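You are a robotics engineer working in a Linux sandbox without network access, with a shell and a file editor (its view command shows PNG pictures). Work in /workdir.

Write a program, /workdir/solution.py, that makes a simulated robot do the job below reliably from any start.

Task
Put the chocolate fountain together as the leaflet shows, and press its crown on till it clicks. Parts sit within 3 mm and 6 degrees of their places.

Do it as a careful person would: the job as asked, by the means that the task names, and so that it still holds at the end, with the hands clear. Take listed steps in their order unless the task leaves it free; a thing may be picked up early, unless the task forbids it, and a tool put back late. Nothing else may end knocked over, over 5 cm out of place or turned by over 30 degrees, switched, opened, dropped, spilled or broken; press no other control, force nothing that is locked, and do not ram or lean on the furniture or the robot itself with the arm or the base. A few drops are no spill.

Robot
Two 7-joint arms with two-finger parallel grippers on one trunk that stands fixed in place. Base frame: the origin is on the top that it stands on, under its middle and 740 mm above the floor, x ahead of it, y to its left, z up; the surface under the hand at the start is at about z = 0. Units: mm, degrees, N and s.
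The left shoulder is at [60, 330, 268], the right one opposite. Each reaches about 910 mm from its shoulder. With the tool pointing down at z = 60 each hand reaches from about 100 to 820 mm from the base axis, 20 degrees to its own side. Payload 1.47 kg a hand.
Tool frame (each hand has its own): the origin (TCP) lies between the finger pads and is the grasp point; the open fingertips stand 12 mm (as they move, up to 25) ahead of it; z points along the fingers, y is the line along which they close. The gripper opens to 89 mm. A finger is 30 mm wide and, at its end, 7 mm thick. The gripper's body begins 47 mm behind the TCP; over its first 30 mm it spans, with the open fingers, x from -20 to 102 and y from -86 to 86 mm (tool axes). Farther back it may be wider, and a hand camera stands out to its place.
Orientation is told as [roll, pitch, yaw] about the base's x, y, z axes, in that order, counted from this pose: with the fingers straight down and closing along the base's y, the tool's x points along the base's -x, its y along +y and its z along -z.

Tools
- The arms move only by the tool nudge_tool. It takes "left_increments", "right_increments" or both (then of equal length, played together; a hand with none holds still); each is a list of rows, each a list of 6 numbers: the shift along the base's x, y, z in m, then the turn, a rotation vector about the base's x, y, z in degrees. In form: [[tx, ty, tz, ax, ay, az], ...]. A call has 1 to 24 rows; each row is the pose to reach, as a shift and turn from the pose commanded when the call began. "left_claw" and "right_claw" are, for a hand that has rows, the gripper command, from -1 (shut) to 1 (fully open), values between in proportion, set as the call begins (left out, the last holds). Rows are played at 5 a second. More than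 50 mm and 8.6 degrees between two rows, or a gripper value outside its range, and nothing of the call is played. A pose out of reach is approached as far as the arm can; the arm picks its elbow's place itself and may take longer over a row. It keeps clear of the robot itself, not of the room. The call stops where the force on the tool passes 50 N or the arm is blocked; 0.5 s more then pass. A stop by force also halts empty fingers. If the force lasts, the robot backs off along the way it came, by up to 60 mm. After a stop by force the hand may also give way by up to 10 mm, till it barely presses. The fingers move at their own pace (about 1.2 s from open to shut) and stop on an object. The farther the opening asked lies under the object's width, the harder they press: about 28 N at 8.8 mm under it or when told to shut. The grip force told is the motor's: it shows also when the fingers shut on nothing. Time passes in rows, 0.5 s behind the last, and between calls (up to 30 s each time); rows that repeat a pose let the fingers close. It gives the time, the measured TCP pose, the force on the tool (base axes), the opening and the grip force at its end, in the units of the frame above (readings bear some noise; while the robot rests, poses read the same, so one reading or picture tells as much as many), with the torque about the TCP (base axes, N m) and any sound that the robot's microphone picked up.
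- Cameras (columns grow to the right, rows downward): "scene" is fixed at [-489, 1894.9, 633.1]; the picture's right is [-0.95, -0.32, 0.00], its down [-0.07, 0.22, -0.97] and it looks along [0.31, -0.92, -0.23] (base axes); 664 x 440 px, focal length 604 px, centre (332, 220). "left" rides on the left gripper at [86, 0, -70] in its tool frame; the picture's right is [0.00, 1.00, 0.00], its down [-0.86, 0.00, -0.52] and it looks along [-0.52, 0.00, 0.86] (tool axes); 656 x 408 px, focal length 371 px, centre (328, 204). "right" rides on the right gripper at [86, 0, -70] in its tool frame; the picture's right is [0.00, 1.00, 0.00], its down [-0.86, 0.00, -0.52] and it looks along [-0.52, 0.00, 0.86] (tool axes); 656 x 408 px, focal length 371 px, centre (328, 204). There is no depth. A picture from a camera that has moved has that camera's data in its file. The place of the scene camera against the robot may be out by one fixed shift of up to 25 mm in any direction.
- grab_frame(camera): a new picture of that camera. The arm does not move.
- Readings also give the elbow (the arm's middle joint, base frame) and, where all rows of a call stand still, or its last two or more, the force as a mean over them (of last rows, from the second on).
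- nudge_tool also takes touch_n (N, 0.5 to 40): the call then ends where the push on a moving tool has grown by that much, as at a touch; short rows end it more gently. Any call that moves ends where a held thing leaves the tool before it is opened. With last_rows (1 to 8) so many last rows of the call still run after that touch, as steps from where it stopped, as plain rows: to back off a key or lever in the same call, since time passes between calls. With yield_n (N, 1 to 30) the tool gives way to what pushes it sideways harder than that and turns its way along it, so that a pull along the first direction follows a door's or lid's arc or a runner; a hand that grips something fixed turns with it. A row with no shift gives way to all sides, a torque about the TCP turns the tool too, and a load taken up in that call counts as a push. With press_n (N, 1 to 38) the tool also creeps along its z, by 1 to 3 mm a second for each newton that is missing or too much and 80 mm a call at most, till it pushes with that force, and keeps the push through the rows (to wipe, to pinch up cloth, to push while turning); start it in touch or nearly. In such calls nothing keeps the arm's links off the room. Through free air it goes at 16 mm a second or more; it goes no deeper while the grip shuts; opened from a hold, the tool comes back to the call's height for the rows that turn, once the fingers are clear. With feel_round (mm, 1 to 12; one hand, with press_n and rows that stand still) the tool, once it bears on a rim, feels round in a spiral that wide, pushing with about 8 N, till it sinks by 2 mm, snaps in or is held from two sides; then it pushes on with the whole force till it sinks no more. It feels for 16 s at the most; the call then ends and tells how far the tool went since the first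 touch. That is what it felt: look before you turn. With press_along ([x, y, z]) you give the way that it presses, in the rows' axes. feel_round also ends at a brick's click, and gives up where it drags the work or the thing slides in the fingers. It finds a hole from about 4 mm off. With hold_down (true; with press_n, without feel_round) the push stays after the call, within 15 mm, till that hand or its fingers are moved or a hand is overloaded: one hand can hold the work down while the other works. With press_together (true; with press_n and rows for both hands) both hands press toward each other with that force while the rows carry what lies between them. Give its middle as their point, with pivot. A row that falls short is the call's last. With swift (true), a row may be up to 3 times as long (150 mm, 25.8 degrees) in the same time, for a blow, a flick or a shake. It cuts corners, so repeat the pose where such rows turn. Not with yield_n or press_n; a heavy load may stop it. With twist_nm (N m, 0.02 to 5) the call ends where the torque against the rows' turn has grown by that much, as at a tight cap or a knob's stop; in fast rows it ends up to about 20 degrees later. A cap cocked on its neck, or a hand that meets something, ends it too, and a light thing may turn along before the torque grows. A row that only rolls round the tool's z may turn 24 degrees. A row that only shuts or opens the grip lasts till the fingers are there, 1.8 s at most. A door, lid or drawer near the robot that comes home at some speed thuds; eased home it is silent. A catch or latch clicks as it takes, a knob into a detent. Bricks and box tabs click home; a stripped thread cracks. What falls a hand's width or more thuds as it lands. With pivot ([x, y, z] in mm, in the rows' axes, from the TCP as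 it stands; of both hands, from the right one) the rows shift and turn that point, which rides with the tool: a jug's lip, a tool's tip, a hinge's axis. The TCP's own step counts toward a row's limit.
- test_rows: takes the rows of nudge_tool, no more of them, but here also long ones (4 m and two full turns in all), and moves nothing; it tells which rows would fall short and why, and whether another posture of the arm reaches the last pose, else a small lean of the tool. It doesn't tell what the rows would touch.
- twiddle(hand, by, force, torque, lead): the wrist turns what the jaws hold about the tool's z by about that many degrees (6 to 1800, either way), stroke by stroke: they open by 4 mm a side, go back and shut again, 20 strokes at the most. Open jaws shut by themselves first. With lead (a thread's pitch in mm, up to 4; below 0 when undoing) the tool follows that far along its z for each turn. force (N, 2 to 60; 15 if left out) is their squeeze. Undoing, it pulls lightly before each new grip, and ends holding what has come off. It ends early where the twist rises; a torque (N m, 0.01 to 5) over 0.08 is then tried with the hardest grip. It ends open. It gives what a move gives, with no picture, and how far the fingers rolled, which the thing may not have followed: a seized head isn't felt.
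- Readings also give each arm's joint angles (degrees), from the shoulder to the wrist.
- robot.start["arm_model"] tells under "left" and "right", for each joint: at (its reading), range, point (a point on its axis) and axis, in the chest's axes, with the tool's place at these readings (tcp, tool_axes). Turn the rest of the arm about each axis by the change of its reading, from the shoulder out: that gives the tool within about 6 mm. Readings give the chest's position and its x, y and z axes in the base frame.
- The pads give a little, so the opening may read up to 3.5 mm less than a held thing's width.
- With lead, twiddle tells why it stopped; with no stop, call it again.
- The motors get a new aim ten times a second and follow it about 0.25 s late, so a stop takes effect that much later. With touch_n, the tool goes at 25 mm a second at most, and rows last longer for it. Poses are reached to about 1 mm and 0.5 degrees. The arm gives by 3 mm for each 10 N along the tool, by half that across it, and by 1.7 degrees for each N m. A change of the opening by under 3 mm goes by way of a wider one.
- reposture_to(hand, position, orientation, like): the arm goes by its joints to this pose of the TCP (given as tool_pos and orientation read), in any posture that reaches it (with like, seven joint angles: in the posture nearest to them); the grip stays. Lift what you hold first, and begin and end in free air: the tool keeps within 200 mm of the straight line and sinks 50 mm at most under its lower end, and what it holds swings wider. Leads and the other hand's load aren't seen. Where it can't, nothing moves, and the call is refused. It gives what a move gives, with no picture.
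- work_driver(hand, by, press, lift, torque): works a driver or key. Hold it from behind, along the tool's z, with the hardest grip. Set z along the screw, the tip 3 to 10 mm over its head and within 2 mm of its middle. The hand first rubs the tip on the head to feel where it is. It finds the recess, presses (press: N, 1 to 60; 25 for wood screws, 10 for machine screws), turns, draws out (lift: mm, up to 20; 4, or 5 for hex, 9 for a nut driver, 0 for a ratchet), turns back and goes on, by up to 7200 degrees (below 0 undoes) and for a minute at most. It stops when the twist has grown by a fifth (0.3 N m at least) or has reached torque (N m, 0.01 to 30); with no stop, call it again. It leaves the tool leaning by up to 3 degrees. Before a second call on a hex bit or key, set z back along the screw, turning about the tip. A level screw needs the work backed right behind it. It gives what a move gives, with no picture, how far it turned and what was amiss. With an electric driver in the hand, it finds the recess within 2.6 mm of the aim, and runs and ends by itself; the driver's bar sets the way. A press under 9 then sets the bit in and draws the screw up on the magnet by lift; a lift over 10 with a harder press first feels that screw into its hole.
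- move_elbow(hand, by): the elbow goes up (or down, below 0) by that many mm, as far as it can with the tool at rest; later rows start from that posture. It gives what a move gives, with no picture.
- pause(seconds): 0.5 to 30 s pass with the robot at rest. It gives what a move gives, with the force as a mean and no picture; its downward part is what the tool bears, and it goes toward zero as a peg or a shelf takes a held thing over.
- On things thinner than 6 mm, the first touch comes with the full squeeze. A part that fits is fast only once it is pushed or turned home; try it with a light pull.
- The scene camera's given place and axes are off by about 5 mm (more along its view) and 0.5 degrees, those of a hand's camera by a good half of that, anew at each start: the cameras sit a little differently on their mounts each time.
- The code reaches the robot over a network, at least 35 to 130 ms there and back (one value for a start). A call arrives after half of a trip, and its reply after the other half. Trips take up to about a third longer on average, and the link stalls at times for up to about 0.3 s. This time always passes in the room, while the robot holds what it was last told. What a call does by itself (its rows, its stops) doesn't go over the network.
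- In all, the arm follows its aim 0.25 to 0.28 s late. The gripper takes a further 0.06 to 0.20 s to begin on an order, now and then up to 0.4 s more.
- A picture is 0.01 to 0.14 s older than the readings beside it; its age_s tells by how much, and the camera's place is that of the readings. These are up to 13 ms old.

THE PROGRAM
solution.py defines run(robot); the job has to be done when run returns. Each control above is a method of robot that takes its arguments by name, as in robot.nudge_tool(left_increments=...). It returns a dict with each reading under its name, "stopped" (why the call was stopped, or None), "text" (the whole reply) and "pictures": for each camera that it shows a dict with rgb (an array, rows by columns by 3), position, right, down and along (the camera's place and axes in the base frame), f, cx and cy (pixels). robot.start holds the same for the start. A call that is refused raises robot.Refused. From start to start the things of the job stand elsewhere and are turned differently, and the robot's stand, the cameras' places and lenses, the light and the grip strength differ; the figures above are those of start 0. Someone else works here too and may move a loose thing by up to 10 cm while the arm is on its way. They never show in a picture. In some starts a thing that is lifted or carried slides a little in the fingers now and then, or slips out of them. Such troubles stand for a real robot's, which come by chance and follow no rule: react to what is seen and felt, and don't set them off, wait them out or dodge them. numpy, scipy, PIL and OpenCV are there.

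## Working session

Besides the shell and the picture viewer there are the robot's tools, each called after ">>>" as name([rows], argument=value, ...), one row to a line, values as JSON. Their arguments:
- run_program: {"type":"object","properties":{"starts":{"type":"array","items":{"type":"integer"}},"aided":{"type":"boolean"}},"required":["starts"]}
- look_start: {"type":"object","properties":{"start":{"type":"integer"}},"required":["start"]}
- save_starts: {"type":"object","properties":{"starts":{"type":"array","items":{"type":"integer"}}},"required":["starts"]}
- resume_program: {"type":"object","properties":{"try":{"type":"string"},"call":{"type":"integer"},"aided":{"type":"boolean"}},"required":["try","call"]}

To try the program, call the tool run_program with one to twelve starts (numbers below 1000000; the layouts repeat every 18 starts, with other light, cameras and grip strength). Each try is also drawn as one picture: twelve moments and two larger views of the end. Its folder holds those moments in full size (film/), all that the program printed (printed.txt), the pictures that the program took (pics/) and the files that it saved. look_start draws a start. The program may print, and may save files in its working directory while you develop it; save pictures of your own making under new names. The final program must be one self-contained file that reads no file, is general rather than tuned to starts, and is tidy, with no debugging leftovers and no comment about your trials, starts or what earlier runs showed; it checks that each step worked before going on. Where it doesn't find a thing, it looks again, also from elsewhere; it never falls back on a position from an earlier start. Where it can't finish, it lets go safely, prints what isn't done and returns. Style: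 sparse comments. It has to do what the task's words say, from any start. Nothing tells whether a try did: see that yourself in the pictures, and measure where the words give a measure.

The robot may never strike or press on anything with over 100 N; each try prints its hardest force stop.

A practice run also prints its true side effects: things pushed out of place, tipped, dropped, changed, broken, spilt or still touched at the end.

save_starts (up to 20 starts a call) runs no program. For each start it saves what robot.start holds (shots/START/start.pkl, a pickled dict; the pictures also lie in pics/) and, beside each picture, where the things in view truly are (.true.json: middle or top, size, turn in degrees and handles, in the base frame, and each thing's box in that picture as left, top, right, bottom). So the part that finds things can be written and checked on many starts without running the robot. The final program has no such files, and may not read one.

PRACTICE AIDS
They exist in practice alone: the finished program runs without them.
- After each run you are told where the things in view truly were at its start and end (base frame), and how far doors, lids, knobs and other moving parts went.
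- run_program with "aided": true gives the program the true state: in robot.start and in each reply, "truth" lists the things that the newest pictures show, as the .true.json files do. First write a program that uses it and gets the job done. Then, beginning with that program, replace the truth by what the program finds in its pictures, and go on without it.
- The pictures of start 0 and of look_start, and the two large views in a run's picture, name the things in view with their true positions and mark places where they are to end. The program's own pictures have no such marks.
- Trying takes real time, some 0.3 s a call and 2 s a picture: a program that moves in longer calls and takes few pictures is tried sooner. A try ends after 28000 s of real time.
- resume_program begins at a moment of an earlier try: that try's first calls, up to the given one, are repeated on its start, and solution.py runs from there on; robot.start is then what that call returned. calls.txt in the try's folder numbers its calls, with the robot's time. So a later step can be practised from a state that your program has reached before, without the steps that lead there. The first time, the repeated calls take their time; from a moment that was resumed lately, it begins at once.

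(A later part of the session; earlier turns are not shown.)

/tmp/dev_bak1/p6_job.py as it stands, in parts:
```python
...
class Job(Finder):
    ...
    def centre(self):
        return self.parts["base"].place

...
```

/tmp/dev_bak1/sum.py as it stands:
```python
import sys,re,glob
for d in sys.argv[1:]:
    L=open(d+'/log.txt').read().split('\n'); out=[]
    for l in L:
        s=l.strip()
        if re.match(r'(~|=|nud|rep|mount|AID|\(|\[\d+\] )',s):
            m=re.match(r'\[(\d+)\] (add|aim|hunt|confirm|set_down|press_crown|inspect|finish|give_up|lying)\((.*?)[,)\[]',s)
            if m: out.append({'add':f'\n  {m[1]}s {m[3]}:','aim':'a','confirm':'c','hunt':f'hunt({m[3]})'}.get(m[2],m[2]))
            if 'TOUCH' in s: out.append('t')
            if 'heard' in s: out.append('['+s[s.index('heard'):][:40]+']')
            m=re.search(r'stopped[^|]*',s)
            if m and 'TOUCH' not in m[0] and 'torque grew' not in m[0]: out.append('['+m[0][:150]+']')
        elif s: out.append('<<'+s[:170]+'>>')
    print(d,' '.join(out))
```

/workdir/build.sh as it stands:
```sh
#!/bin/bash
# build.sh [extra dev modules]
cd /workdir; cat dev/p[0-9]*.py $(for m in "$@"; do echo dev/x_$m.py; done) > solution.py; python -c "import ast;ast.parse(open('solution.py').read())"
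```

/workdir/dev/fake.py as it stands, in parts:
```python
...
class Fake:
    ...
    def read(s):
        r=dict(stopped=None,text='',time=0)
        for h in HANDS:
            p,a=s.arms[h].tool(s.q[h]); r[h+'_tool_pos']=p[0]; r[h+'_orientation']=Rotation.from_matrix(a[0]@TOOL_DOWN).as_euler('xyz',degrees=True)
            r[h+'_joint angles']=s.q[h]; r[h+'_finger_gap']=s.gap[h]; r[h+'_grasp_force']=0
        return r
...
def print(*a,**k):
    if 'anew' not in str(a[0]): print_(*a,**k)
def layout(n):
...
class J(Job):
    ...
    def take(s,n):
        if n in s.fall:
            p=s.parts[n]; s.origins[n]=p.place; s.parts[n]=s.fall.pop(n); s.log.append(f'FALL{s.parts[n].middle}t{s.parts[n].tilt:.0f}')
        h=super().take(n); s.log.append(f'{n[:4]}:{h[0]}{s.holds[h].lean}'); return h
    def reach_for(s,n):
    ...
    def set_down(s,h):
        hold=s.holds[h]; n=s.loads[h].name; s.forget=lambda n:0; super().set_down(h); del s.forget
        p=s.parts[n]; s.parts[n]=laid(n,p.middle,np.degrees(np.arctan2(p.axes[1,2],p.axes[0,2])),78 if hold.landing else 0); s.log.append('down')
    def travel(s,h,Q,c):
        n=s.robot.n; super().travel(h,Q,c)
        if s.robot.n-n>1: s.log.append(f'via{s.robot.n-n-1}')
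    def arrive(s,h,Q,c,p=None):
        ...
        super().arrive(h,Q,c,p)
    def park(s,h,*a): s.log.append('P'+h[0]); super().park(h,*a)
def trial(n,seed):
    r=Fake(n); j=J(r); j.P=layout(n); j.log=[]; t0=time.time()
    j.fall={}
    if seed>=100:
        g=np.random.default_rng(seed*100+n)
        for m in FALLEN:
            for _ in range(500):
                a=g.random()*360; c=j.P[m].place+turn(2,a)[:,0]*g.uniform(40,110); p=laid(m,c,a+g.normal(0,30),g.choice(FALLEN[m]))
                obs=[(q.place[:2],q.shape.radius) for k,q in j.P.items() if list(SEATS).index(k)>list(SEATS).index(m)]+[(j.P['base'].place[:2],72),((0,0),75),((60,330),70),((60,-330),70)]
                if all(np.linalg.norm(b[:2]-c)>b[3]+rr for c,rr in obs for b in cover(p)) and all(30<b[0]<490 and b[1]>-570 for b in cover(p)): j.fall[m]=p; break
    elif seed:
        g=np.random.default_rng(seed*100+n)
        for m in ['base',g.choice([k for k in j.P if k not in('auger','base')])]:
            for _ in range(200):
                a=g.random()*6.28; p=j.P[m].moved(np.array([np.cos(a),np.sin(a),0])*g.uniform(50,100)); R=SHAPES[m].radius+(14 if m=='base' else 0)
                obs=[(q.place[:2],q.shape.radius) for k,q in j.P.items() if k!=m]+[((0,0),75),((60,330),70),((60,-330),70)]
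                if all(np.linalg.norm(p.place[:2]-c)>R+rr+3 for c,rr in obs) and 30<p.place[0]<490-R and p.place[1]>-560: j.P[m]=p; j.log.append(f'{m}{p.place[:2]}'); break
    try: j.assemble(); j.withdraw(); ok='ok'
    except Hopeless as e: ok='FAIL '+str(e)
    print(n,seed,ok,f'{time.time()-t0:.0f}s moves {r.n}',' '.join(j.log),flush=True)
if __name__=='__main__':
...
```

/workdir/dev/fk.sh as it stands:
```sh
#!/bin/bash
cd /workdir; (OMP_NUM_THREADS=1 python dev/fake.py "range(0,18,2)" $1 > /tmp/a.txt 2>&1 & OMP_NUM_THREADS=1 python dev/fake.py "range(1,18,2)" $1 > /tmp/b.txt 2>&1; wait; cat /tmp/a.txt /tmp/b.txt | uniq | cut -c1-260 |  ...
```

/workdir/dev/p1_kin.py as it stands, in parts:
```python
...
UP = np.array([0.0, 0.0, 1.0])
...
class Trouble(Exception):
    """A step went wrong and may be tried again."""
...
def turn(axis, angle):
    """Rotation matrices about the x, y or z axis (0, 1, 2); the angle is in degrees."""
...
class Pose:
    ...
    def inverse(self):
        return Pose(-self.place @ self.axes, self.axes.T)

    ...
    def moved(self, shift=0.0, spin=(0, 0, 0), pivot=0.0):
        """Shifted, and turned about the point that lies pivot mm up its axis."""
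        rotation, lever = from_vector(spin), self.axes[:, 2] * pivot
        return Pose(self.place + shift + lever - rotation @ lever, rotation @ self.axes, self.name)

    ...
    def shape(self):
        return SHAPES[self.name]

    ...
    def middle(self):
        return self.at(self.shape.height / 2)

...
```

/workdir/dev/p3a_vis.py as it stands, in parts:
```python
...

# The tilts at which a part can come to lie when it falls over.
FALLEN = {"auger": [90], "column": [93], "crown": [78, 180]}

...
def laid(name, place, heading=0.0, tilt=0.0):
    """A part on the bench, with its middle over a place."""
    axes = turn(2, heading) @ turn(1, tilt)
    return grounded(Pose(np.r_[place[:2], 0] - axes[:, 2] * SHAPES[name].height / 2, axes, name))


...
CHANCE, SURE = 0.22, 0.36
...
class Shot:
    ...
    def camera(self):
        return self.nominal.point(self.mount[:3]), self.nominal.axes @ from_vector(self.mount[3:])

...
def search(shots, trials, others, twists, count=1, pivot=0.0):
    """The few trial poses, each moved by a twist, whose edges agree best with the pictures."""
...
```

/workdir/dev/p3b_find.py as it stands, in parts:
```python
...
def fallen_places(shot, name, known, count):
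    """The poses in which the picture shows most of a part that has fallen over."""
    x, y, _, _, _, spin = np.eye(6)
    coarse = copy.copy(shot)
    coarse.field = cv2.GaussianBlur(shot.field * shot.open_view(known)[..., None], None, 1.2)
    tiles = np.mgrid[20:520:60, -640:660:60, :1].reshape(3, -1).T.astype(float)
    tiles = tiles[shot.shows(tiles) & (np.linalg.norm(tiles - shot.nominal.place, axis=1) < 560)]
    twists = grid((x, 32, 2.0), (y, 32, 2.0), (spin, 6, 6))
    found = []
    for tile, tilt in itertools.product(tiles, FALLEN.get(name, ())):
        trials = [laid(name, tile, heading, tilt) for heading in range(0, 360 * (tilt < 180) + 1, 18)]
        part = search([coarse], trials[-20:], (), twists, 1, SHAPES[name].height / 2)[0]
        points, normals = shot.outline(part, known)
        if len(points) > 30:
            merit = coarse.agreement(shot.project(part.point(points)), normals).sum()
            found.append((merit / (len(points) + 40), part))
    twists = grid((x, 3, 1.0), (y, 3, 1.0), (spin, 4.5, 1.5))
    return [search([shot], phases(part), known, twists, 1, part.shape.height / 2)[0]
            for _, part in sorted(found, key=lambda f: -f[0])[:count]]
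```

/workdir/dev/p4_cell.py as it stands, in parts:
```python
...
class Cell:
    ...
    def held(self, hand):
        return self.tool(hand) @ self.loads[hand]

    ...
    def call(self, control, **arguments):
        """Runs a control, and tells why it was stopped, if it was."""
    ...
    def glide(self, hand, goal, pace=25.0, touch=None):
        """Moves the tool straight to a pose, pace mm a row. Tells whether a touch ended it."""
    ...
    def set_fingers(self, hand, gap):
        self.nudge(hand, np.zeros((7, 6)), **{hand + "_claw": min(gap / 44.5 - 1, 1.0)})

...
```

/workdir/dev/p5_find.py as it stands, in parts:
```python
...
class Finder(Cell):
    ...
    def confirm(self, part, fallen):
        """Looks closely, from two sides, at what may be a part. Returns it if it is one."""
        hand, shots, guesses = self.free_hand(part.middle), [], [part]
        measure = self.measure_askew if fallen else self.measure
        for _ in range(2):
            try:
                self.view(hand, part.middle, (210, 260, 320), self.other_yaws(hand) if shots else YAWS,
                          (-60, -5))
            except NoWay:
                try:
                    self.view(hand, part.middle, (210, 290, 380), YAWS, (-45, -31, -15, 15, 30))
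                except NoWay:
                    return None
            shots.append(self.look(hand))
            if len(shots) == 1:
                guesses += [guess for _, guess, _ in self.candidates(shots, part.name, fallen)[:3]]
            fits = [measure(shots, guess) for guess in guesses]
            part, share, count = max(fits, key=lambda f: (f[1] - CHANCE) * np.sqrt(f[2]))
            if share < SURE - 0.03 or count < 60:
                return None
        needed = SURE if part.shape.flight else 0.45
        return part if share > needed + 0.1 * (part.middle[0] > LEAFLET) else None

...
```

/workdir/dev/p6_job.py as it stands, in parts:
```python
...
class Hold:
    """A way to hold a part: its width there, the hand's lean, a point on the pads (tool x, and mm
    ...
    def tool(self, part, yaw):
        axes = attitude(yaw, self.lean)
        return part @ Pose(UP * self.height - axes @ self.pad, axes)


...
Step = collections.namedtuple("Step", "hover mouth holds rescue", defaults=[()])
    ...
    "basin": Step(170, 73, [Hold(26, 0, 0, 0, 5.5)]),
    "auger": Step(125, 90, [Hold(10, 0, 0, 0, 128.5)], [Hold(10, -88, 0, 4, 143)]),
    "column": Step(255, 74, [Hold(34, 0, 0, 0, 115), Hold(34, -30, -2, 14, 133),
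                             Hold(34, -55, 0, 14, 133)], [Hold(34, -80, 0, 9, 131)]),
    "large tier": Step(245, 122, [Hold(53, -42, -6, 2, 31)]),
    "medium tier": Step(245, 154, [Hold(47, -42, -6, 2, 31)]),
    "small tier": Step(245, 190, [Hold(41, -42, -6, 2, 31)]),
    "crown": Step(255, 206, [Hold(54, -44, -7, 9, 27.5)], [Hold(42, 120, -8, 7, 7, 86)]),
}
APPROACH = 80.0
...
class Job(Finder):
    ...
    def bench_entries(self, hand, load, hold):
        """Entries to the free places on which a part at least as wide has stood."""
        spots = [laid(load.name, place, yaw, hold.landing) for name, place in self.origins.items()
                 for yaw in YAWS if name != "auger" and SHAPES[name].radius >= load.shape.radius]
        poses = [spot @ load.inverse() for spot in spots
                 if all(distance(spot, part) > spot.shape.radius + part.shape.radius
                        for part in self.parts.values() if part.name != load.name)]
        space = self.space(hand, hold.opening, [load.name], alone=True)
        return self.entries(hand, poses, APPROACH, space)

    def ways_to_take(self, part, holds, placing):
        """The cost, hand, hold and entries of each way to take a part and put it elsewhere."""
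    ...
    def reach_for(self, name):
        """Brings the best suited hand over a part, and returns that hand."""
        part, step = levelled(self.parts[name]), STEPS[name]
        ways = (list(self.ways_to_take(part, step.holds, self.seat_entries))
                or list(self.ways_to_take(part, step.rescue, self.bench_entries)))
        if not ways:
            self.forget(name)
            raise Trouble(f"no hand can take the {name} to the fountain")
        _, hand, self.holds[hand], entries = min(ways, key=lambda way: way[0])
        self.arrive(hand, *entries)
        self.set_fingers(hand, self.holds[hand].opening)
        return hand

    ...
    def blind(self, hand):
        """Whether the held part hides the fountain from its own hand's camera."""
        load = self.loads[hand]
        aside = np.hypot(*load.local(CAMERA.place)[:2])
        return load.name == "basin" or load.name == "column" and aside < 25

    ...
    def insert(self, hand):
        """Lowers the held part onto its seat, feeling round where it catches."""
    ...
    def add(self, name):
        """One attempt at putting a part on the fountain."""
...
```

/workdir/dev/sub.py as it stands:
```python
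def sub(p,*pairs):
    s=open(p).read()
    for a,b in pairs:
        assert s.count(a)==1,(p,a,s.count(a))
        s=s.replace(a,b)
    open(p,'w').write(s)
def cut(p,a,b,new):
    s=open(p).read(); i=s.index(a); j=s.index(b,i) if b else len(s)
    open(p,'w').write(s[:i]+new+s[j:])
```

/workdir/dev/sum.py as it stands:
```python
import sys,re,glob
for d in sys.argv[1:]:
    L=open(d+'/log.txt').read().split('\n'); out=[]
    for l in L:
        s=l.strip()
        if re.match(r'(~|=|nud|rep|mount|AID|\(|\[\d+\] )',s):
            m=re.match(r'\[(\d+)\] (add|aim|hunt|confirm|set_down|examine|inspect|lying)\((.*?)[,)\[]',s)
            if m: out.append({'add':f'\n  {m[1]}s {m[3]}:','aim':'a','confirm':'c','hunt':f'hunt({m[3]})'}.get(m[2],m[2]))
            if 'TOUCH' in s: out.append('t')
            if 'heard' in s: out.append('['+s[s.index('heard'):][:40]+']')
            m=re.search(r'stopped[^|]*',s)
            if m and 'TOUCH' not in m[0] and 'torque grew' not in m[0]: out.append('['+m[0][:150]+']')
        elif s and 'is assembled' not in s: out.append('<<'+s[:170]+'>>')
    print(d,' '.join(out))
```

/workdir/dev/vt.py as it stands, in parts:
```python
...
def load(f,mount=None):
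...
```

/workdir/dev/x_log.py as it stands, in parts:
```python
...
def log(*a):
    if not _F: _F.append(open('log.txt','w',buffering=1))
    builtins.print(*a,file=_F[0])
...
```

View /workdir/pics/v.png

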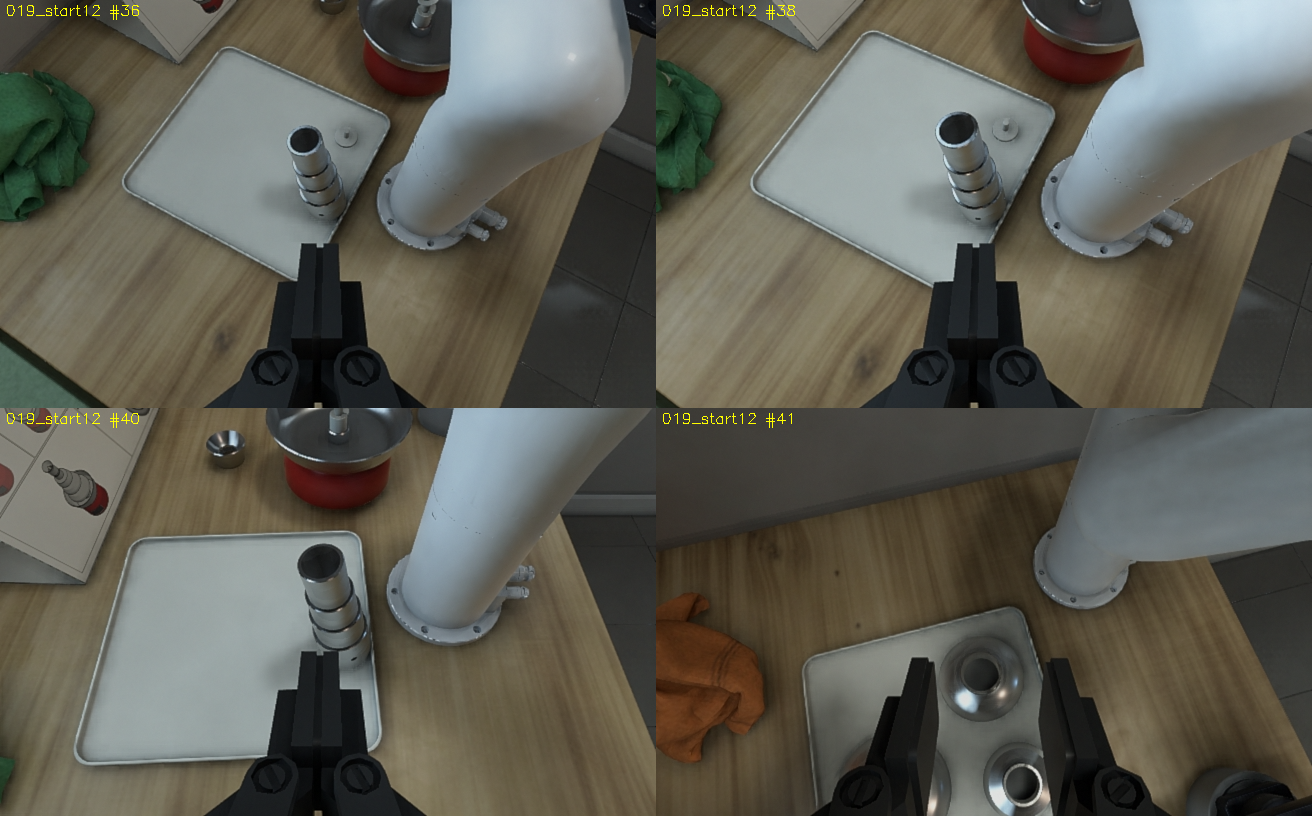

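```bash
cd /workdir && python - <<'E'
import sys; sys.path.insert(0,'dev')
from sub import *
sub('dev/p3a_vis.py',('''# The tilts at which a part can come to lie when it falls over.
FALLEN = {"auger": [90], "column": [93], "crown": [78, 180]}''','''# The tilts at which a dropped part can come to rest: on a tray's rim, its side or its head.
FALLEN = {"auger": [90], "column": [10, 93], "crown": [20, 78, 180]}'''))
sub('dev/p3b_find.py',('''        trials = [laid(name, tile, heading, tilt) for heading in range(0, 360 * (tilt < 180) + 1, 18)]
        part = search([coarse], trials[-20:], (), twists''','''        trials = [laid(name, tile, heading, tilt) for heading in range(0, 360, 18 if tilt < 180 else 360)]
        part = search([coarse], trials, (), twists'''))
sub('dev/p5_find.py',('needed = SURE if part.shape.flight else 0.45','needed = (SURE if part.shape.flight else 0.45) + 0.05 * fallen'))
sub('dev/fake.py',("g.choice(FALLEN[m])","g.choice([t for t in FALLEN[m] if t>40])"))
E
time dev/fk.sh 100
```

```text
Trying again: no hand can take the crown to the fountain.
0 100 FAIL lost crown 15s moves 38 via1 basi:l0 Pr FALL[183.7 102.7  16. ]t90 Pl via1 auge:r-88 via1 down Pr via1 auge:l0 Pr via1 FALL[179.  352.7  26.6]t93 via1 colu:l-55 Pr via1 Pl larg:r-42 Pl via1 medi:r-42 via1 Pr smal:l-42 via1 FALL[ 189.5 -494.2   25.5]
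Trying again: no hand can take the auger to the fountain.
2 100 FAIL lost auger 3s moves 12 via2 basi:l0 Pr via1 FALL[199.  138.8  16. ]t90
Trying again: no hand can take the column to the fountain.
4 100 FAIL lost column 9s moves 14 via1 basi:l0 Pr FALL[285.6 108.3  16. ]t90 auge:l-88 down auge:l0 FALL[132.1 175.7  26.6]t93
6 100 FAIL too many attempts failed 33s moves 64 via1 basi:r0 Pl via1 FALL[288.6 222.3  16. ]t90 via1 auge:l-88 Pr down via1 auge:l0 via1 FALL[201.5 229.4  26.6]t93 via1 colu:l-80 down colu:l-30 via1 Pl larg:r-42 Pl via1 medi:r-42 via1 Pr via1 smal:l-42 via1 F
Trying again: no hand can take the auger to the fountain.
8 100 FAIL lost auger 3s moves 13 via2 basi:l0 Pr via2 FALL[177.5 287.9  16. ]t90
Trying again: no hand can take the column to the fountain.
10 100 FAIL lost column 7s moves 19 via1 Pr basi:l0 Pr via1 via1 FALL[251.2 305.5  16. ]t90 via1 auge:l-88 down via1 auge:l0 FALL[371.6 168.5  26.6]t93
Trying again: no hand can take the crown to the fountain.
12 100 FAIL lost crown 13s moves 35 via1 via1 basi:l0 Pr via1 FALL[241.3 327.4  16. ]t90 auge:l-88 via1 down via2 auge:l0 FALL[217.8 428.   26.6]t93 colu:l-55 Pr via1 Pl larg:r-42 Pl via1 medi:r-42 via1 via1 smal:r-42 via1 FALL[296.8 185.   25.5]t78
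14 100 FAIL too many attempts failed 26s moves 61 via1 via1 basi:l0 Pr FALL[324.1 231.5  16. ]t90 via1 auge:l-88 down via1 auge:l0 via1 FALL[217.8 221.9  26.6]t93 via2 colu:l-55 Pr via1 Pl larg:r-42 Pl via1 medi:r-42 via1 Pr via1 smal:l-42 via1 FALL[ 367.5 -51
16 100 ok 24s moves 45 via1 basi:l0 Pr via1 FALL[282.6 240.7  16. ]t90 auge:l-88 down auge:l0 via1 FALL[418.9  59.1  26.6]t93 colu:l-80 via1 down via1 colu:l0 via1 Pl larg:r-42 Pl via1 medi:r-42 Pl via1 via1 smal:r-42 via1 FALL[ 421.7 -356.2   16. ]t180 crow:r
Trying again: no hand can take the auger to the fountain.
1 100 FAIL lost auger 3s moves 11 via1 Pr basi:l0 Pr FALL[202.6 158.   16. ]t90
Trying again: no hand can take the auger to the fountain.
3 100 FAIL lost auger 3s moves 11 via1 Pr basi:l0 Pr FALL[218.3 125.2  16. ]t90
Trying again: no hand can take the auger to the fountain.
5 100 FAIL lost auger 3s moves 10 basi:r0 Pl via1 FALL[163.6  29.1  16. ]t90
7 100 ok 21s moves 41 basi:l0 Pr via1 via1 FALL[239.4 -21.1  16. ]t90 via1 auge:l-88 via1 down via1 auge:l0 Pr FALL[238.5  49.7  26.6]t93 via1 colu:l-80 down colu:l0 Pr Pl via1 larg:r-42 via1 medi:r-42 via1 via1 smal:r-42 via1 FALL[ 392.2 -518.    25.5]t78 cro
Trying again: no hand can take the auger to the fountain.
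9 100 FAIL lost auger 6s moves 12 5.8 via1 basi:l0 Pr via2 FALL[156.5 306.9  16. ]t90
Trying again: no hand can take the auger to the fountain.
11 100 FAIL lost auger 4s moves 14 via1 via1 Pr via1 basi:l0 Pr via1 FALL[212.2 262.5  16. ]t90
Trying again: no hand can take the auger to the fountain.
13 100 FAIL lost auger 3s moves 12 via1 Pl basi:l0 Pr via1 FALL[178.2 237.6  16. ]t90
15 100 ok 20s moves 40 basi:l0 Pr FALL[225.  371.2  16. ]t90 auge:l-88 via1 down via1 auge:l0 FALL[275.3 388.9  26.6]t93 colu:l-80 via1 down colu:l-30 Pr via1 Pl larg:r-42 Pl via1 via1 via1 medi:r-42 via1 smal:r-42 via1 FALL[ 182.6 -118.6   25.5]t78 via1 crow:
17 100 ok 19s moves 48 via1 basi:l0 Pr FALL[201. 103.  16.]t90 Pl via1 auge:r-88 Pl via1 down Pr via1 auge:l0 Pr via1 FALL[261.6 448.5  26.6]t93 via1 colu:l-55 Pr via1 via1 via1 larg:r-42 Pl via1 via1 medi:r-42 Pl via1 via1 smal:r-42 via1 FALL[ 319.  -404.3   
real	2m13.563s
user	3m15.173s
sys	0m18.820s
```

```bash
cd /workdir && python - <<'E'
import sys; sys.path.insert(0,'dev')
from sub import *
sub('dev/p6_job.py',('''    "auger": Step(125, 90, [Hold(10, 0, 0, 0, 128.5)], [Hold(10, -88, 0, 4, 143)]),
    "column": Step(255, 74, [Hold(34, 0, 0, 0, 115), Hold(34, -30, -2, 14, 133),
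                             Hold(34, -55, 0, 14, 133)], [Hold(34, -80, 0, 9, 131)]),
''','''    "auger": Step(125, 90, [Hold(10, 0, 0, 0, 128.5)],
                  [Hold(10, -88, 0, 4, 143), Hold(10, 78, 0, 4, 143), Hold(24, -85, 0, 4, 95),
                   Hold(24, -80, 0, 4, 55), Hold(24, 90, 0, 4, 45, 90)]),
    "column": Step(255, 74,
                   [Hold(34, 0, 0, 0, 115), Hold(34, -30, -2, 14, 133), Hold(34, -55, 0, 14, 133)],
                   [Hold(40, -80, 0, 10, 98), Hold(34, -80, 0, 9, 131), Hold(34, 74, 0, 8, 131),
                    Hold(46, -70, 0, 10, 66), Hold(52, 90, 0, 12, 25, 93)]),
'''),
('''        ways = (list(self.ways_to_take(part, step.holds, self.seat_entries))
                or list(self.ways_to_take(part, step.rescue, self.bench_entries)))
''','''        holds = [] if name != "crown" and part.tilt > 45 else step.holds
        ways = (list(self.ways_to_take(part, holds, self.seat_entries))
                or list(self.ways_to_take(part, step.rescue, self.bench_entries)))
'''))
sub('dev/fake.py',("s.log.append(f'{n[:4]}:{h[0]}{s.holds[h].lean}')","s.log.append(f'{n[:4]}:{h[0]}{s.holds[h].lean}@{s.holds[h].height}'*(n in FALLEN))"),
("78 if hold.landing else 0","78 if n=='crown' and hold.landing else hold.landing"),
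("if s.robot.n-n>1: s.log","if s.robot.n-n>3: s.log"),("s.log.append('P'+h[0]); ",""),("' '.join(j.log)","' '.join(' '.join(j.log).split())"),
("f'FALL{s.parts[n].middle}t{s.parts[n].tilt:.0f}'","f'F{s.parts[n].middle[:2].round().astype(int)}t{s.parts[n].tilt:.0f}'"),
("if 'anew' not in str(a[0])","if 'anew' not in str(a[0]) and 'no hand' not in str(a[0])"))
E
time dev/fk.sh 100
```

```text
0 100 FAIL lost crown 20s moves 42 F[184 103]t90 auge:r-88@143 down auge:l0@128.5 F[179 353]t93 colu:l-80@98 down colu:l0@115 F[ 189 -494]t78
2 100 ok 27s moves 50 F[199 139]t90 auge:r78@143 down auge:l0@128.5 F[263 412]t93 colu:l-80@98 down colu:l0@115 F[ 345 -288]t180 crow:r120@7 down crow:l-44@27.5
4 100 FAIL too many attempts failed 37s moves 61 F[286 108]t90 auge:l-88@143 down auge:l0@128.5 F[132 176]t93 colu:l-80@98 down colu:l0@115 F[ 227 -298]t78 crow:r120@7 down crow:r120@7 down crow:r120@7 down crow:r120@7 down crow:r120@7 down crow:r120@7 down cr
6 100 FAIL too many attempts failed 38s moves 64 F[289 222]t90 auge:l-88@143 down auge:l0@128.5 F[201 229]t93 colu:l-80@98 down colu:l-30@133 F[ 354 -391]t180 crow:r120@7 down crow:r120@7 down crow:r120@7 down crow:r120@7 down crow:r120@7 down crow:r120@7 down
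8 100 FAIL lost crown 24s moves 44 F[177 288]t90 6.0 auge:l90@45 down auge:l-88@143 down auge:l0@128.5 F[309 296]t93 colu:l-80@98 down colu:l0@115 F[ 93 -215]t78
10 100 ok 28s moves 49 F[251 305]t90 auge:l-88@143 down auge:l0@128.5 F[372 168]t93 colu:l-80@98 down colu:l0@115 F[ 446 -442]t180 crow:r120@7 down crow:l-44@27.5
12 100 FAIL lost crown 20s moves 36 F[241 327]t90 auge:l-88@143 down auge:l0@128.5 F[218 428]t93 colu:l-80@98 down colu:l0@115 F[297 185]t78
14 100 FAIL too many attempts failed 34s moves 61 F[324 231]t90 auge:l-88@143 down auge:l0@128.5 F[218 222]t93 colu:l-80@98 down colu:l-30@133 F[ 368 -519]t78 crow:r120@7 down crow:r120@7 down crow:r120@7 down crow:r120@7 down crow:r120@7 down crow:r120@7 down
16 100 ok 29s moves 45 F[283 241]t90 auge:l-88@143 down auge:l0@128.5 F[419 59]t93 colu:l-80@98 down colu:l0@115 F[ 422 -356]t180 crow:r120@7 down crow:l-44@27.5
1 100 ok 31s moves 53 F[203 158]t90 auge:r90@45 down auge:l-80@55 down auge:l0@128.5 F[192 544]t93 colu:l-80@98 down colu:l0@115 F[ 475 -438]t180 crow:r120@7 down crow:l-44@27.5
3 100 ok 20s moves 43 F[218 125]t90 auge:l-85@95 down auge:l0@128.5 F[162 459]t93 colu:l-80@98 down colu:l-55@133 F[ 302 -417]t78 crow:l-44@27.5
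5 100 FAIL lost crown 20s moves 38 F[164 29]t90 auge:l-80@55 down auge:l0@128.5 F[284 199]t93 colu:l-80@98 down colu:l-30@133 F[ 425 -519]t78
7 100 ok 26s moves 41 F[239 -21]t90 auge:l-88@143 down auge:l0@128.5 F[238 50]t93 colu:l-80@98 down colu:l0@115 F[ 392 -518]t78 crow:r-44@27.5
9 100 FAIL lost auger 6s moves 12 5.8 F[156 307]t90
11 100 FAIL lost crown 24s moves 45 F[212 262]t90 auge:r90@45 down auge:l-88@143 down auge:l0@128.5 F[249 430]t93 colu:l-80@98 down colu:l0@115 F[ 97 -143]t78
13 100 ok 33s moves 60 F[178 238]t90 auge:r90@45 down auge:l-88@143 down auge:l0@128.5 F[200 326]t93 colu:l-80@98 down colu:l0@115 F[ 486 -323]t180 crow:r120@7 down crow:l-44@27.5
15 100 ok 23s moves 40 F[225 371]t90 auge:l-88@143 down auge:l0@128.5 F[275 389]t93 colu:l-80@98 down colu:l-30@133 F[ 183 -119]t78 crow:r-44@27.5
17 100 ok 23s moves 44 F[201 103]t90 auge:r78@143 down auge:l0@128.5 F[262 448]t93 colu:l-80@98 down colu:l-30@133 F[ 319 -404]t78 crow:l-44@27.5
real	4m17.921s
user	7m9.115s
sys	0m30.904s
```

```bash
cd /workdir && python - <<'E'
import sys; sys.path.insert(0,'dev')
from sub import *
sub('dev/p6_job.py',('''    "crown": Step(255, 206, [Hold(54, -44, -7, 9, 27.5)], [Hold(42, 120, -8, 7, 7, 86)]),
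''','''    "crown": Step(255, 206, [Hold(54, -44, -7, 9, 27.5), Hold(54, -76, 0, 12, 27.5, 78)],
                  [Hold(42, 120, -8, 7, 7, 86), Hold(54, 78, 0, 12, 27.5, 78)]),
'''),
('''        return load.name == "basin" or load.name == "column" and aside < 25''',
'''        return (load.name == "basin" or load.name == "column" and aside < 25
                or self.holds[hand].lean < -60)'''),
('''"""Whether the held part hides the fountain from its own hand's camera."""''','''"""Whether the hand's camera cannot see the fountain under the held part."""'''))
s=open('dev/p6_job.py').read().replace('Hold(54, -76, 0, 12, 27.5, 78)','Hold(54, -76, 0, 12, 27.5, -78)'); open('dev/p6_job.py','w').write(s)
sub('dev/fake.py',("78 if n=='crown' and hold.landing else hold.landing","78 if n=='crown' and hold.landing else hold.landing"))
E
cat > dev/x_drop.py <<'E'

_take=Job.take; _DROPPED=set()
def take(self,name):
    hand=_take(self,name)
    plan=PLAN.get(name)
    if plan is not None and name not in _DROPPED:
        _DROPPED.add(name); log('DROP',name)
        g=np.random.default_rng(int(self.centre()[0]*10)); part=self.held(hand); tool=self.tool(hand)
        axis=tool.axes[:,1] if name=='crown' else turn(2,g.random()*360)[:,0]
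        goal=part.moved(-UP*(20 if name=='crown' else 45)+(turn(2,g.random()*360)[:,0]*25 if name=='auger' else 0),axis*g.choice(plan),part.shape.height/2)@self.loads[hand].inverse()
        self.glide(hand,goal,10); self.set_fingers(hand,self.holds[hand].opening+10)
        self.last_seen[name]=self.held(hand).middle; del self.loads[hand]; self.call('pause',seconds=1)
        raise Trouble(f'the {name} was dropped on purpose')
    return hand
Job.take=take
PLAN={'auger':[8],'column':[24],'crown':[60,75]}
E
./build.sh log drop; time dev/fk.sh 100 | sed 's/auge.*colu:[^ ]* F/F/'
```

```text
0 100 ok 24s moves 52 F[184 103]t90 F[ 189 -494]t78 6.2 crow:r-76@27.5
2 100 ok 27s moves 50 F[199 139]t90 F[ 345 -288]t180 crow:r120@7 down crow:l-44@27.5
4 100 ok 25s moves 43 F[286 108]t90 F[ 227 -298]t78 crow:l-76@27.5
6 100 ok 27s moves 51 F[289 222]t90 F[ 354 -391]t180 crow:r120@7 down crow:l-76@27.5
8 100 FAIL lost crown 24s moves 44 F[177 288]t90 6.0 F[ 93 -215]t78
10 100 ok 26s moves 51 F[251 305]t90 F[ 446 -442]t180 crow:r120@7 down crow:l-76@27.5
12 100 FAIL lost crown 17s moves 36 F[241 327]t90 F[297 185]t78
14 100 ok 25s moves 47 F[324 231]t90 F[ 368 -519]t78 crow:r120@7 down crow:r-76@27.5
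16 100 ok 27s moves 45 F[283 241]t90 F[ 422 -356]t180 crow:r120@7 down crow:l-44@27.5
1 100 ok 29s moves 53 F[203 158]t90 F[ 475 -438]t180 crow:r120@7 down crow:l-44@27.5
3 100 ok 23s moves 44 F[218 125]t90 F[ 302 -417]t78 crow:r-76@27.5
5 100 ok 26s moves 47 F[164 29]t90 F[ 425 -519]t78 crow:r78@27.5 down crow:r-44@27.5
7 100 ok 27s moves 41 F[239 -21]t90 F[ 392 -518]t78 crow:r-44@27.5
9 100 FAIL lost auger 6s moves 12 5.8 F[156 307]t90
11 100 FAIL too many attempts failed 44s moves 73 F[212 262]t90 F[ 97 -143]t78 crow:l78@27.5 down crow:l78@27.5 down crow:l78@27.5 down crow:l78@27.5 down crow:l78@27
13 100 ok 32s moves 60 F[178 238]t90 F[ 486 -323]t180 crow:r120@7 down crow:l-44@27.5
15 100 ok 22s moves 40 F[225 371]t90 F[ 183 -119]t78 crow:r-44@27.5
17 100 ok 22s moves 43 F[201 103]t90 F[ 319 -404]t78 crow:r-76@27.5
real	3m50.833s
user	6m57.950s
sys	0m30.646s
```

```bash
cd /workdir && python - <<'E'
import sys; sys.path.insert(0,'dev')
from sub import *
sub('dev/p6_job.py',('''        """Entries to the free places on which a part at least as wide has stood."""
''','''        """Entries to the free places on which a large enough part has stood."""
        size = np.hypot(load.shape.radius, load.shape.height / 2 * bool(hold.landing))
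'''),('SHAPES[name].radius >= load.shape.radius]','SHAPES[name].radius >= size]'))
E
./build.sh log drop
```

```text
(no output)
```

>>> run_program(starts=[3,16], aided=true)

```text
start 3: the program ran to its end; ended at 577 s after 265 calls; force stops 0; side effects: none; picture: runs/020_start3/film.png
truly, at the start (base frame, mm): fountain base middle [340.0, 16.0, 45.0], turned 21.0 degrees; fountain basin middle [375.0, 272.0, 23.0], turned -85.0 degrees; auger middle [253.0, 210.0, 81.0], turned 90.0 degrees; large tier middle [403.0, -220.0, 23.0], turned 90.0 degrees; medium tier middle [277.0, -317.0, 23.0], turned 90.0 degrees; small tier middle [265.0, -195.0, 23.0], turned 90.0 degrees; fountain crown middle [336.0, -461.0, 14.0], turned -164.0 degrees; tier tray middle [345.0, -265.0, 6.0], turned -90.0 degrees; basin tray middle [345.0, 285.0, 12.0], turned -90.0 degrees; fountain leaflet middle [603.0, -55.0, 133.0], turned -89.0 degrees
truly, at the end (base frame, mm): fountain base middle [340.0, 16.0, 45.0], turned 21.0 degrees; fountain basin middle [340.0, 16.0, 75.0], turned -160.0 degrees; auger middle [340.0, 17.0, 147.0], turned 21.0 degrees; fountain column middle [341.0, 17.0, 133.0], turned -29.0 degrees; large tier middle [342.0, 16.0, 109.0], turned 135.0 degrees; medium tier middle [341.0, 16.0, 141.0], turned -180.0 degrees; small tier middle [341.0, 16.0, 171.0], turned 150.0 degrees; fountain crown middle [341.0, 17.0, 210.0], turned -104.0 degrees; basin tray middle [345.0, 285.0, 12.0], turned -90.0 degrees; green t-shirt middle [611.0, 417.0, 32.0]; tier tray middle [350.0, -268.0, 6.0], turned -89.0 degrees; fountain leaflet middle [603.0, -55.0, 133.0], turned -89.0 degrees
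Trying again: the auger was dropped on purpose.
Trying again: the column was dropped on purpose.
Trying again: the right hand was stopped.
The fountain is assembled and its crown has clicked.

start 16: the program ran to its end; ended at 811 s after 364 calls; force stops 0; side effects: none; picture: runs/020_start16/film.png
truly, at the start (base frame, mm): fountain base middle [265.0, 37.0, 45.0], turned 98.0 degrees; fountain basin middle [355.0, 289.0, 23.0], turned 95.0 degrees; auger middle [231.0, 197.0, 81.0], turned 95.0 degrees; fountain column middle [402.0, -15.0, 73.0], turned 71.0 degrees; large tier middle [403.0, -220.0, 23.0], turned 90.0 degrees; medium tier middle [277.0, -317.0, 23.0], turned 90.0 degrees; small tier middle [265.0, -195.0, 23.0], turned 90.0 degrees; fountain crown middle [427.0, -425.0, 14.0], turned 177.0 degrees; tier tray middle [345.0, -265.0, 6.0], turned -90.0 degrees; fountain leaflet middle [595.0, 10.0, 133.0], turned -90.0 degrees; orange t-shirt middle [618.0, -403.0, 36.0]; basin tray middle [316.0, 280.0, 12.0], turned -85.0 degrees
truly, at the end (base frame, mm): fountain base middle [265.0, 38.0, 45.0], turned 98.0 degrees; fountain basin middle [265.0, 37.0, 75.0], turned 45.0 degrees; auger middle [266.0, 37.0, 147.0], turned -81.0 degrees; fountain column middle [265.0, 37.0, 133.0], turned 124.0 degrees; large tier middle [266.0, 37.0, 109.0], turned 121.0 degrees; medium tier middle [265.0, 37.0, 141.0], turned -179.0 degrees; small tier middle [265.0, 38.0, 171.0], turned 150.0 degrees; fountain crown middle [265.0, 37.0, 210.0], turned -167.0 degrees; basin tray middle [316.0, 280.0, 12.0], turned -85.0 degrees; green t-shirt middle [611.0, 417.0, 32.0]; tier tray middle [347.0, -265.0, 6.0], turned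 -90.0 degrees
Trying again: the basin slipped out of the fingers.
Trying again: the auger was dropped on purpose.
Trying again: the auger had to be put down anew.
Trying again: the column was dropped on purpose.
Trying again: the right hand was stopped.
The fountain is assembled and its crown has clicked.
```

```bash
cd /workdir && python dev/sum.py runs/020_start*; sed -n '/DROP auger/,/add(column/p' runs/020_start16/log.txt | grep -v '~confirm\|cpu' | cut -c1-210 | head -90
```

```text
runs/020_start16 hunt(column) c hunt(auger) c hunt(crown) c 
  57s basin: inspect <<>> Trying again: the basin slipped out of the fingers.>> 
  89s basin: hunt(basin) c a t t t t t t t t t t t t t t t t t t t t t t t t a t 
  195s auger: <<DROP auger>> <<>> Trying again: the auger was dropped on purpose.>> 
  225s auger: hunt(auger) c set_down <<REFUSED it found no way there; nothing moved>> t <<>> Trying again: the auger had to be put down anew.>> 
  360s auger: hunt(auger) c a t t 
  493s column: <<DROP column>> <<>> Trying again: the column was dropped on purpose.>> 
  525s column: hunt(column) c a t 
  641s large tier: a t 
  684s medium tier: a t 
  725s small tier: a t 
  762s crown: <<DROP crown>> [stopped in row 13 (right hand): the arm was blocked (hand on something outside) stops so far: 1] <<>> Trying again: the right hand was stopped.>> 
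  793s crown: a t [heard: snap | stops so far: 1] <<cpu 371>>
runs/020_start3 hunt(column) c hunt(auger) c hunt(crown) c 
  61s basin: inspect a t t 
  115s auger: <<DROP auger>> <<>> Trying again: the auger was dropped on purpose.>> 
  144s auger: hunt(auger) c a t t 
  265s column: <<DROP column>> <<>> Trying again: the column was dropped on purpose.>> 
  295s column: hunt(column) c a t 
  416s large tier: a t 
  456s medium tier: a t 
  494s small tier: a t t 
  532s crown: <<DROP crown>> [stopped in row 14 (right hand): the arm was blocked (hand on something outside) hardest press of base, trunk or arm so far: 47 N ] <<>> Trying again: the right hand was stopped.>> 
  560s crown: a t [heard: snap | hardest press of base, tru] <<cpu 209>>
DROP auger
  nud l [241.5, 221.5, 195.9] [6.7, -3.4, 119.8] F [0.6, 0.2, -0.2] gap 10.1  foot [220.1 221.8  43. ]   
  nud l [241.5, 221.2, 195.8] [6.9, -3.5, 119.8] F [-1.3, -0.3, 0.9] gap 45.6  foot [219.6 221.5  42.9]   
>> Trying again: the auger was dropped on purpose.
[222] recover()
  [224] back_off(left)
    nud l [241.3, 220.2, 215.4] [6.9, -3.5, 119.8] F [0.5, -0.8, 0.4] gap 45.6     
  [225] back_off(right)
[225] add(auger)
  [225] hunt(auger)
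    rep l [186.1, 145.5, 367.9] [0.0, 11.8, 60.0] F [-0.9, 0.6, -0.3] gap 45.6 [44, -52, 0, 136, 11, 94, -76]    
    nud l [186.0, 145.3, 367.5] [0.0, 11.9, 60.0] F [-0.7, -0.1, 0.3] gap 88.4     
    [230] candidates(.,auger,True)
      = 4.6:auger[226.6, 235.5, 15.8]t90.0 1.8:auger[217.5, 213.2, 18.0]t90.0 1.8:auger[217.5, 213.2, 18.0]t90.0 1.8:auger[217.5, 213.2, 18.0]t90.0 true [243.0, 307.0, 16.0]
    [230] confirm(auger[226.6, 235.5, 15.8]t90.0,True)
      rep l [296.5, 275.9, 226.2] [0.2, 4.8, 150.1] F [-0.2, 0.2, -0.6] gap 88.4 [0, -54, 9, 159, 10, 70, -27]    
      [260] candidates(.,auger,True)
        = 6.0:auger[226.5, 235.6, 14.5]t90.1 3.4:auger[224.1, 217.7, 16.4]t90.6 3.4:auger[223.3, 217.8, 14.8]t90.6 1.5:auger[267.9, 432.3, 13.7]t89.7 true [243.0, 307.0, 16.0]
      rep l [296.0, 337.4, 225.5] [0.2, 4.8, -149.9] F [-0.5, 0.3, -0.5] gap 88.4 [-31, -60, 24, 159, 21, 75, 8]    
      = auger[226.4, 235.5, 15.1]t91.3
  [291] take(auger)
    [291] reach_for(auger)
      rep l [453.1, 319.6, 501.4] [77.0, 41.7, -123.5] F [0.3, 1.0, 0.2] gap 88.4 [17, -57, -14, 151, 57, 15, -23]    
      rep l [257.1, 376.5, 113.1] [0.0, -3.3, -102.3] F [-1.0, 0.7, 0.2] gap 88.4 [78, -55, -66, 156, 128, -65, -49]    
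      nud l [257.1, 376.5, 113.0] [0.0, -3.3, -102.3] F [0.6, -0.9, 0.0] gap 36.6     
    [318] watch(left,auger)
      ~watch #46 auger[226.5, 235.4, 15.9]t90.5 share 0.75 n 240 err [ 0.2 -0.6 -0.7] tilt 90 yaw 167.0
      ~watch #47 auger[226.5, 235.3, 15.9]t90.5 share 0.75 n 239 err [ 0.1 -0.6 -0.7] tilt 90 yaw 167.0
    nud l [259.7, 374.5, 76.1] [-0.2, -2.4, -103.3] F [0.4, -0.6, 0.6] gap 36.6     
    [322] watch(left,auger)
      ~watch #48 auger[226.6, 235.1, 16.1]t90.3 share 0.75 n 242 err [ 0.2 -0.8 -0.2] tilt 90 yaw 167.0
      ~watch #49 auger[226.7, 235.6, 16.4]t90.2 share 0.75 n 243 err [ 0.3 -0.3  0.1] tilt 90 yaw 167.0
    ~take #49 auger[226.9, 236.6, 16.6]t90.2 share 0.73 n 480 err [0.5 0.7 0.3] tilt 90 yaw 167.0
    nud l [259.3, 376.5, 37.3] [-0.2, -2.3, -103.3] F [0.1, -0.1, -0.1] gap 36.6     
    ~take #50 auger[226.7, 235.9, 16.7]t90.2 share 0.77 n 115 err [ 0.3 -0.   0.5] tilt 90 yaw 167.0
    nud l [259.3, 376.5, 37.3] [-0.2, -2.3, -103.3] F [0.4, -0.6, -0.1] gap 9.6     
    ~load #51 auger[224.4, 230.1, 15.4]t91.3 share 0.59 n 55 err [-0.7 -4.9 -2.2] tilt 90 yaw 167.0
    nud l [259.3, 378.0, 115.9] [-0.1, -2.3, -103.3] F [0.4, 0.4, -0.4] gap 9.6  foot [224.5 231.6  94. ]   
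  [333] set_down(left)
    rep l [477.6, 483.7, 439.9] [127.2, 81.7, -18.3] F [0.3, -0.4, -0.1] gap 9.6 [2, -18, 0, 158, 42, -64, -19] foot [520.8 492.9 294.4]   
    rep l [468.0, 631.1, 455.8] [-158.0, 78.8, 40.8] F [-0.9, 0.0, -0.5] gap 9.6 [-63, -2, 8, 144, -39, -70, 19] foot [516.  658.9 314.2]   
REFUSED it found no way there; nothing moved
    rep l [469.6, 466.9, 249.2] [13.6, 78.7, 173.3] F [-0.9, 0.4, -0.4] gap 9.6 [-80, 19, 26, 148, -81, -68, 17] foot [466.2 460.9  97.3]   
    rep l [342.3, 310.3, 236.0] [2.6, 88.8, 122.4] F [0.1, 0.2, 0.0] gap 9.6 [-99, 38, 46, 151, -123, -66, 14] foot [354.6 288.8  86. ]   
    ~load #52 auger[354.2, 289.1, 86.4]t0.3 share 0.50 n 53 err [ 0.4 -2.2 -4.6] tilt 1 yaw -49.0
    nud l [342.5, 310.8, 226.4] [-7.0, 89.4, 112.9] F [-0.6, -0.5, 0.0] gap 9.6  foot [355.5 288.4  77. ]   
    nud l [342.7, 311.7, 169.1] [-6.9, 89.4, 113.0] F [-0.5, -0.1, -0.1] gap 9.6  foot [355.7 289.3  19.7]   
    nud l [341.7, 311.2, 149.0] [-11.1, 89.5, 108.8] F [1.1, -0.1, 0.1] gap 10.2  foot [354.9 288.6  -0.3]  stopped in row 12 (left hand): TOUCH 
    [351] release(left)
      nud l [341.6, 311.2, 148.9] [-11.9, 89.5, 108.0] F [-0.3, 0.5, 0.6] gap 35.5     
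      nud l [342.2, 311.5, 205.0] [-1.9, 89.2, 118.0] F [0.6, 0.0, -0.3] gap 35.5     
>> Trying again: the auger had to be put down anew.
[355] recover()
  [358] back_off(left)
    nud l [340.9, 311.7, 305.9] [-4.4, 89.2, 115.5] F [-1.0, 0.1, -0.1] gap 35.5     
  [360] back_off(right)
[360] add(auger)
  [360] hunt(auger)
    rep l [422.6, 289.0, 310.5] [-0.1, 11.8, -180.0] F [0.7, -0.4, -0.2] gap 35.5 [-92, -32, 69, 108, -144, -75, 150]    
    nud l [422.5, 289.2, 310.4] [-0.1, 11.8, -179.9] F [-0.2, 0.1, -0.9] gap 88.9     
    [367] candidates(.,auger,True)
      = 2.8:auger[356.9, 290.3, 5.9]t0.1 0.6:auger[162.0, 97.3, 5.9]t0.2 true [355.0, 290.0, 77.0]
    [367] confirm(auger[356.9, 290.3, 5.9]t0.1,True)
      rep l [369.4, 286.5, 189.9] [0.0, 5.1, 165.0] F [0.3, 1.3, 0.8] gap 88.9 [-89, -35, 72, 130, -139, -64, 126]    
      [398] candidates(.,auger,True)
        = 4.7:auger[356.0, 289.4, 6.7]t0.1 1.1:auger[466.4, 280.5, 6.0]t0.4 true [355.0, 290.0, 77.0]
      rep l [365.5, 255.6, 235.6] [-0.1, 4.9, 105.0] F [0.1, 1.1, -0.7] gap 88.9 [-84, -28, 73, 121, -146, -71, 79]    
      = auger[355.2, 289.6, 4.1]t0.1
  [430] take(auger)
    [430] reach_for(auger)
      rep l [560.2, 233.6, 551.9] [-83.9, 1.2, 92.6] F [-0.6, 0.1, -0.3] gap 88.9 [-24, -32, 21, 126, -86, -5, 8]    
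      rep l [356.0, 290.0, 238.2] [-0.1, -0.2, 104.9] F [0.5, 0.1, -0.4] gap 88.9 [36, -38, -23, 146, -15, 71, -53]    
      nud l [356.0, 290.0, 238.0] [0.1, 0.1, 104.9] F [-0.4, 0.0, 1.1] gap 35.4     
    [454] watch(left,auger)
      ~watch #56 auger[355.0, 289.5, 5.4]t0.2 share 0.58 n 166 err [ 0.1 -0.3  1.4] tilt 0 yaw -49.0
      ~watch #57 auger[355.0, 289.5, 5.4]t0.2 share 0.57 n 167 err [ 0.1 -0.3  1.4] tilt 0 yaw -49.0
    nud l [355.0, 291.1, 199.5] [0.1, 0.1, 104.9] F [-0.5, -0.2, -0.2] gap 35.4     
    [458] watch(left,auger)
      ~watch #58 auger[355.0, 289.7, 5.7]t0.2 share 0.62 n 192 err [ 0.2 -0.6  1.7] tilt 0 yaw -49.0
      ~watch #59 auger[354.9, 289.7, 5.5]t0.3 share 0.62 n 192 err [ 0.1 -0.5  1.5] tilt 0 yaw -49.0
    ~take #59 auger[354.9, 289.6, 5.2]t0.2 share 0.60 n 349 err [ 0.1 -0.5  1.2] tilt 0 yaw -49.0
    nud l [354.1, 288.2, 158.4] [0.0, -0.4, 104.9] F [0.3, 1.0, 0.4] gap 35.4     
    ~take #60 auger[354.9, 289.7, 3.9]t0.2 share 0.63 n 249 err [ 0.  -0.4 -0.1] tilt 0 yaw -49.0
    nud l [354.2, 288.2, 158.5] [-0.1, -0.3, 104.9] F [0.3, -0.1, 0.6] gap 10.1     
    ~load #61 auger[355.0, 289.6, 4.7]t0.5 share 0.59 n 220 err [ 0.6 -0.9  0.7] tilt 1 yaw -49.0
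    nud l [354.6, 287.9, 238.2] [-0.2, -0.2, 104.9] F [-0.3, 0.5, -0.9] gap 10.1  foot [355.8 289.1  84.4]   
  [469] bring(left)
    rep l [264.8, 34.9, 278.8] [0.5, -0.1, 59.6] F [0.1, -1.0, -0.7] gap 10.1 [61, -23, -5, 131, -2, 72, -64] foot [264.7  35.6 125. ]   
  [470] insert(left)
    [470] aim(left)
```

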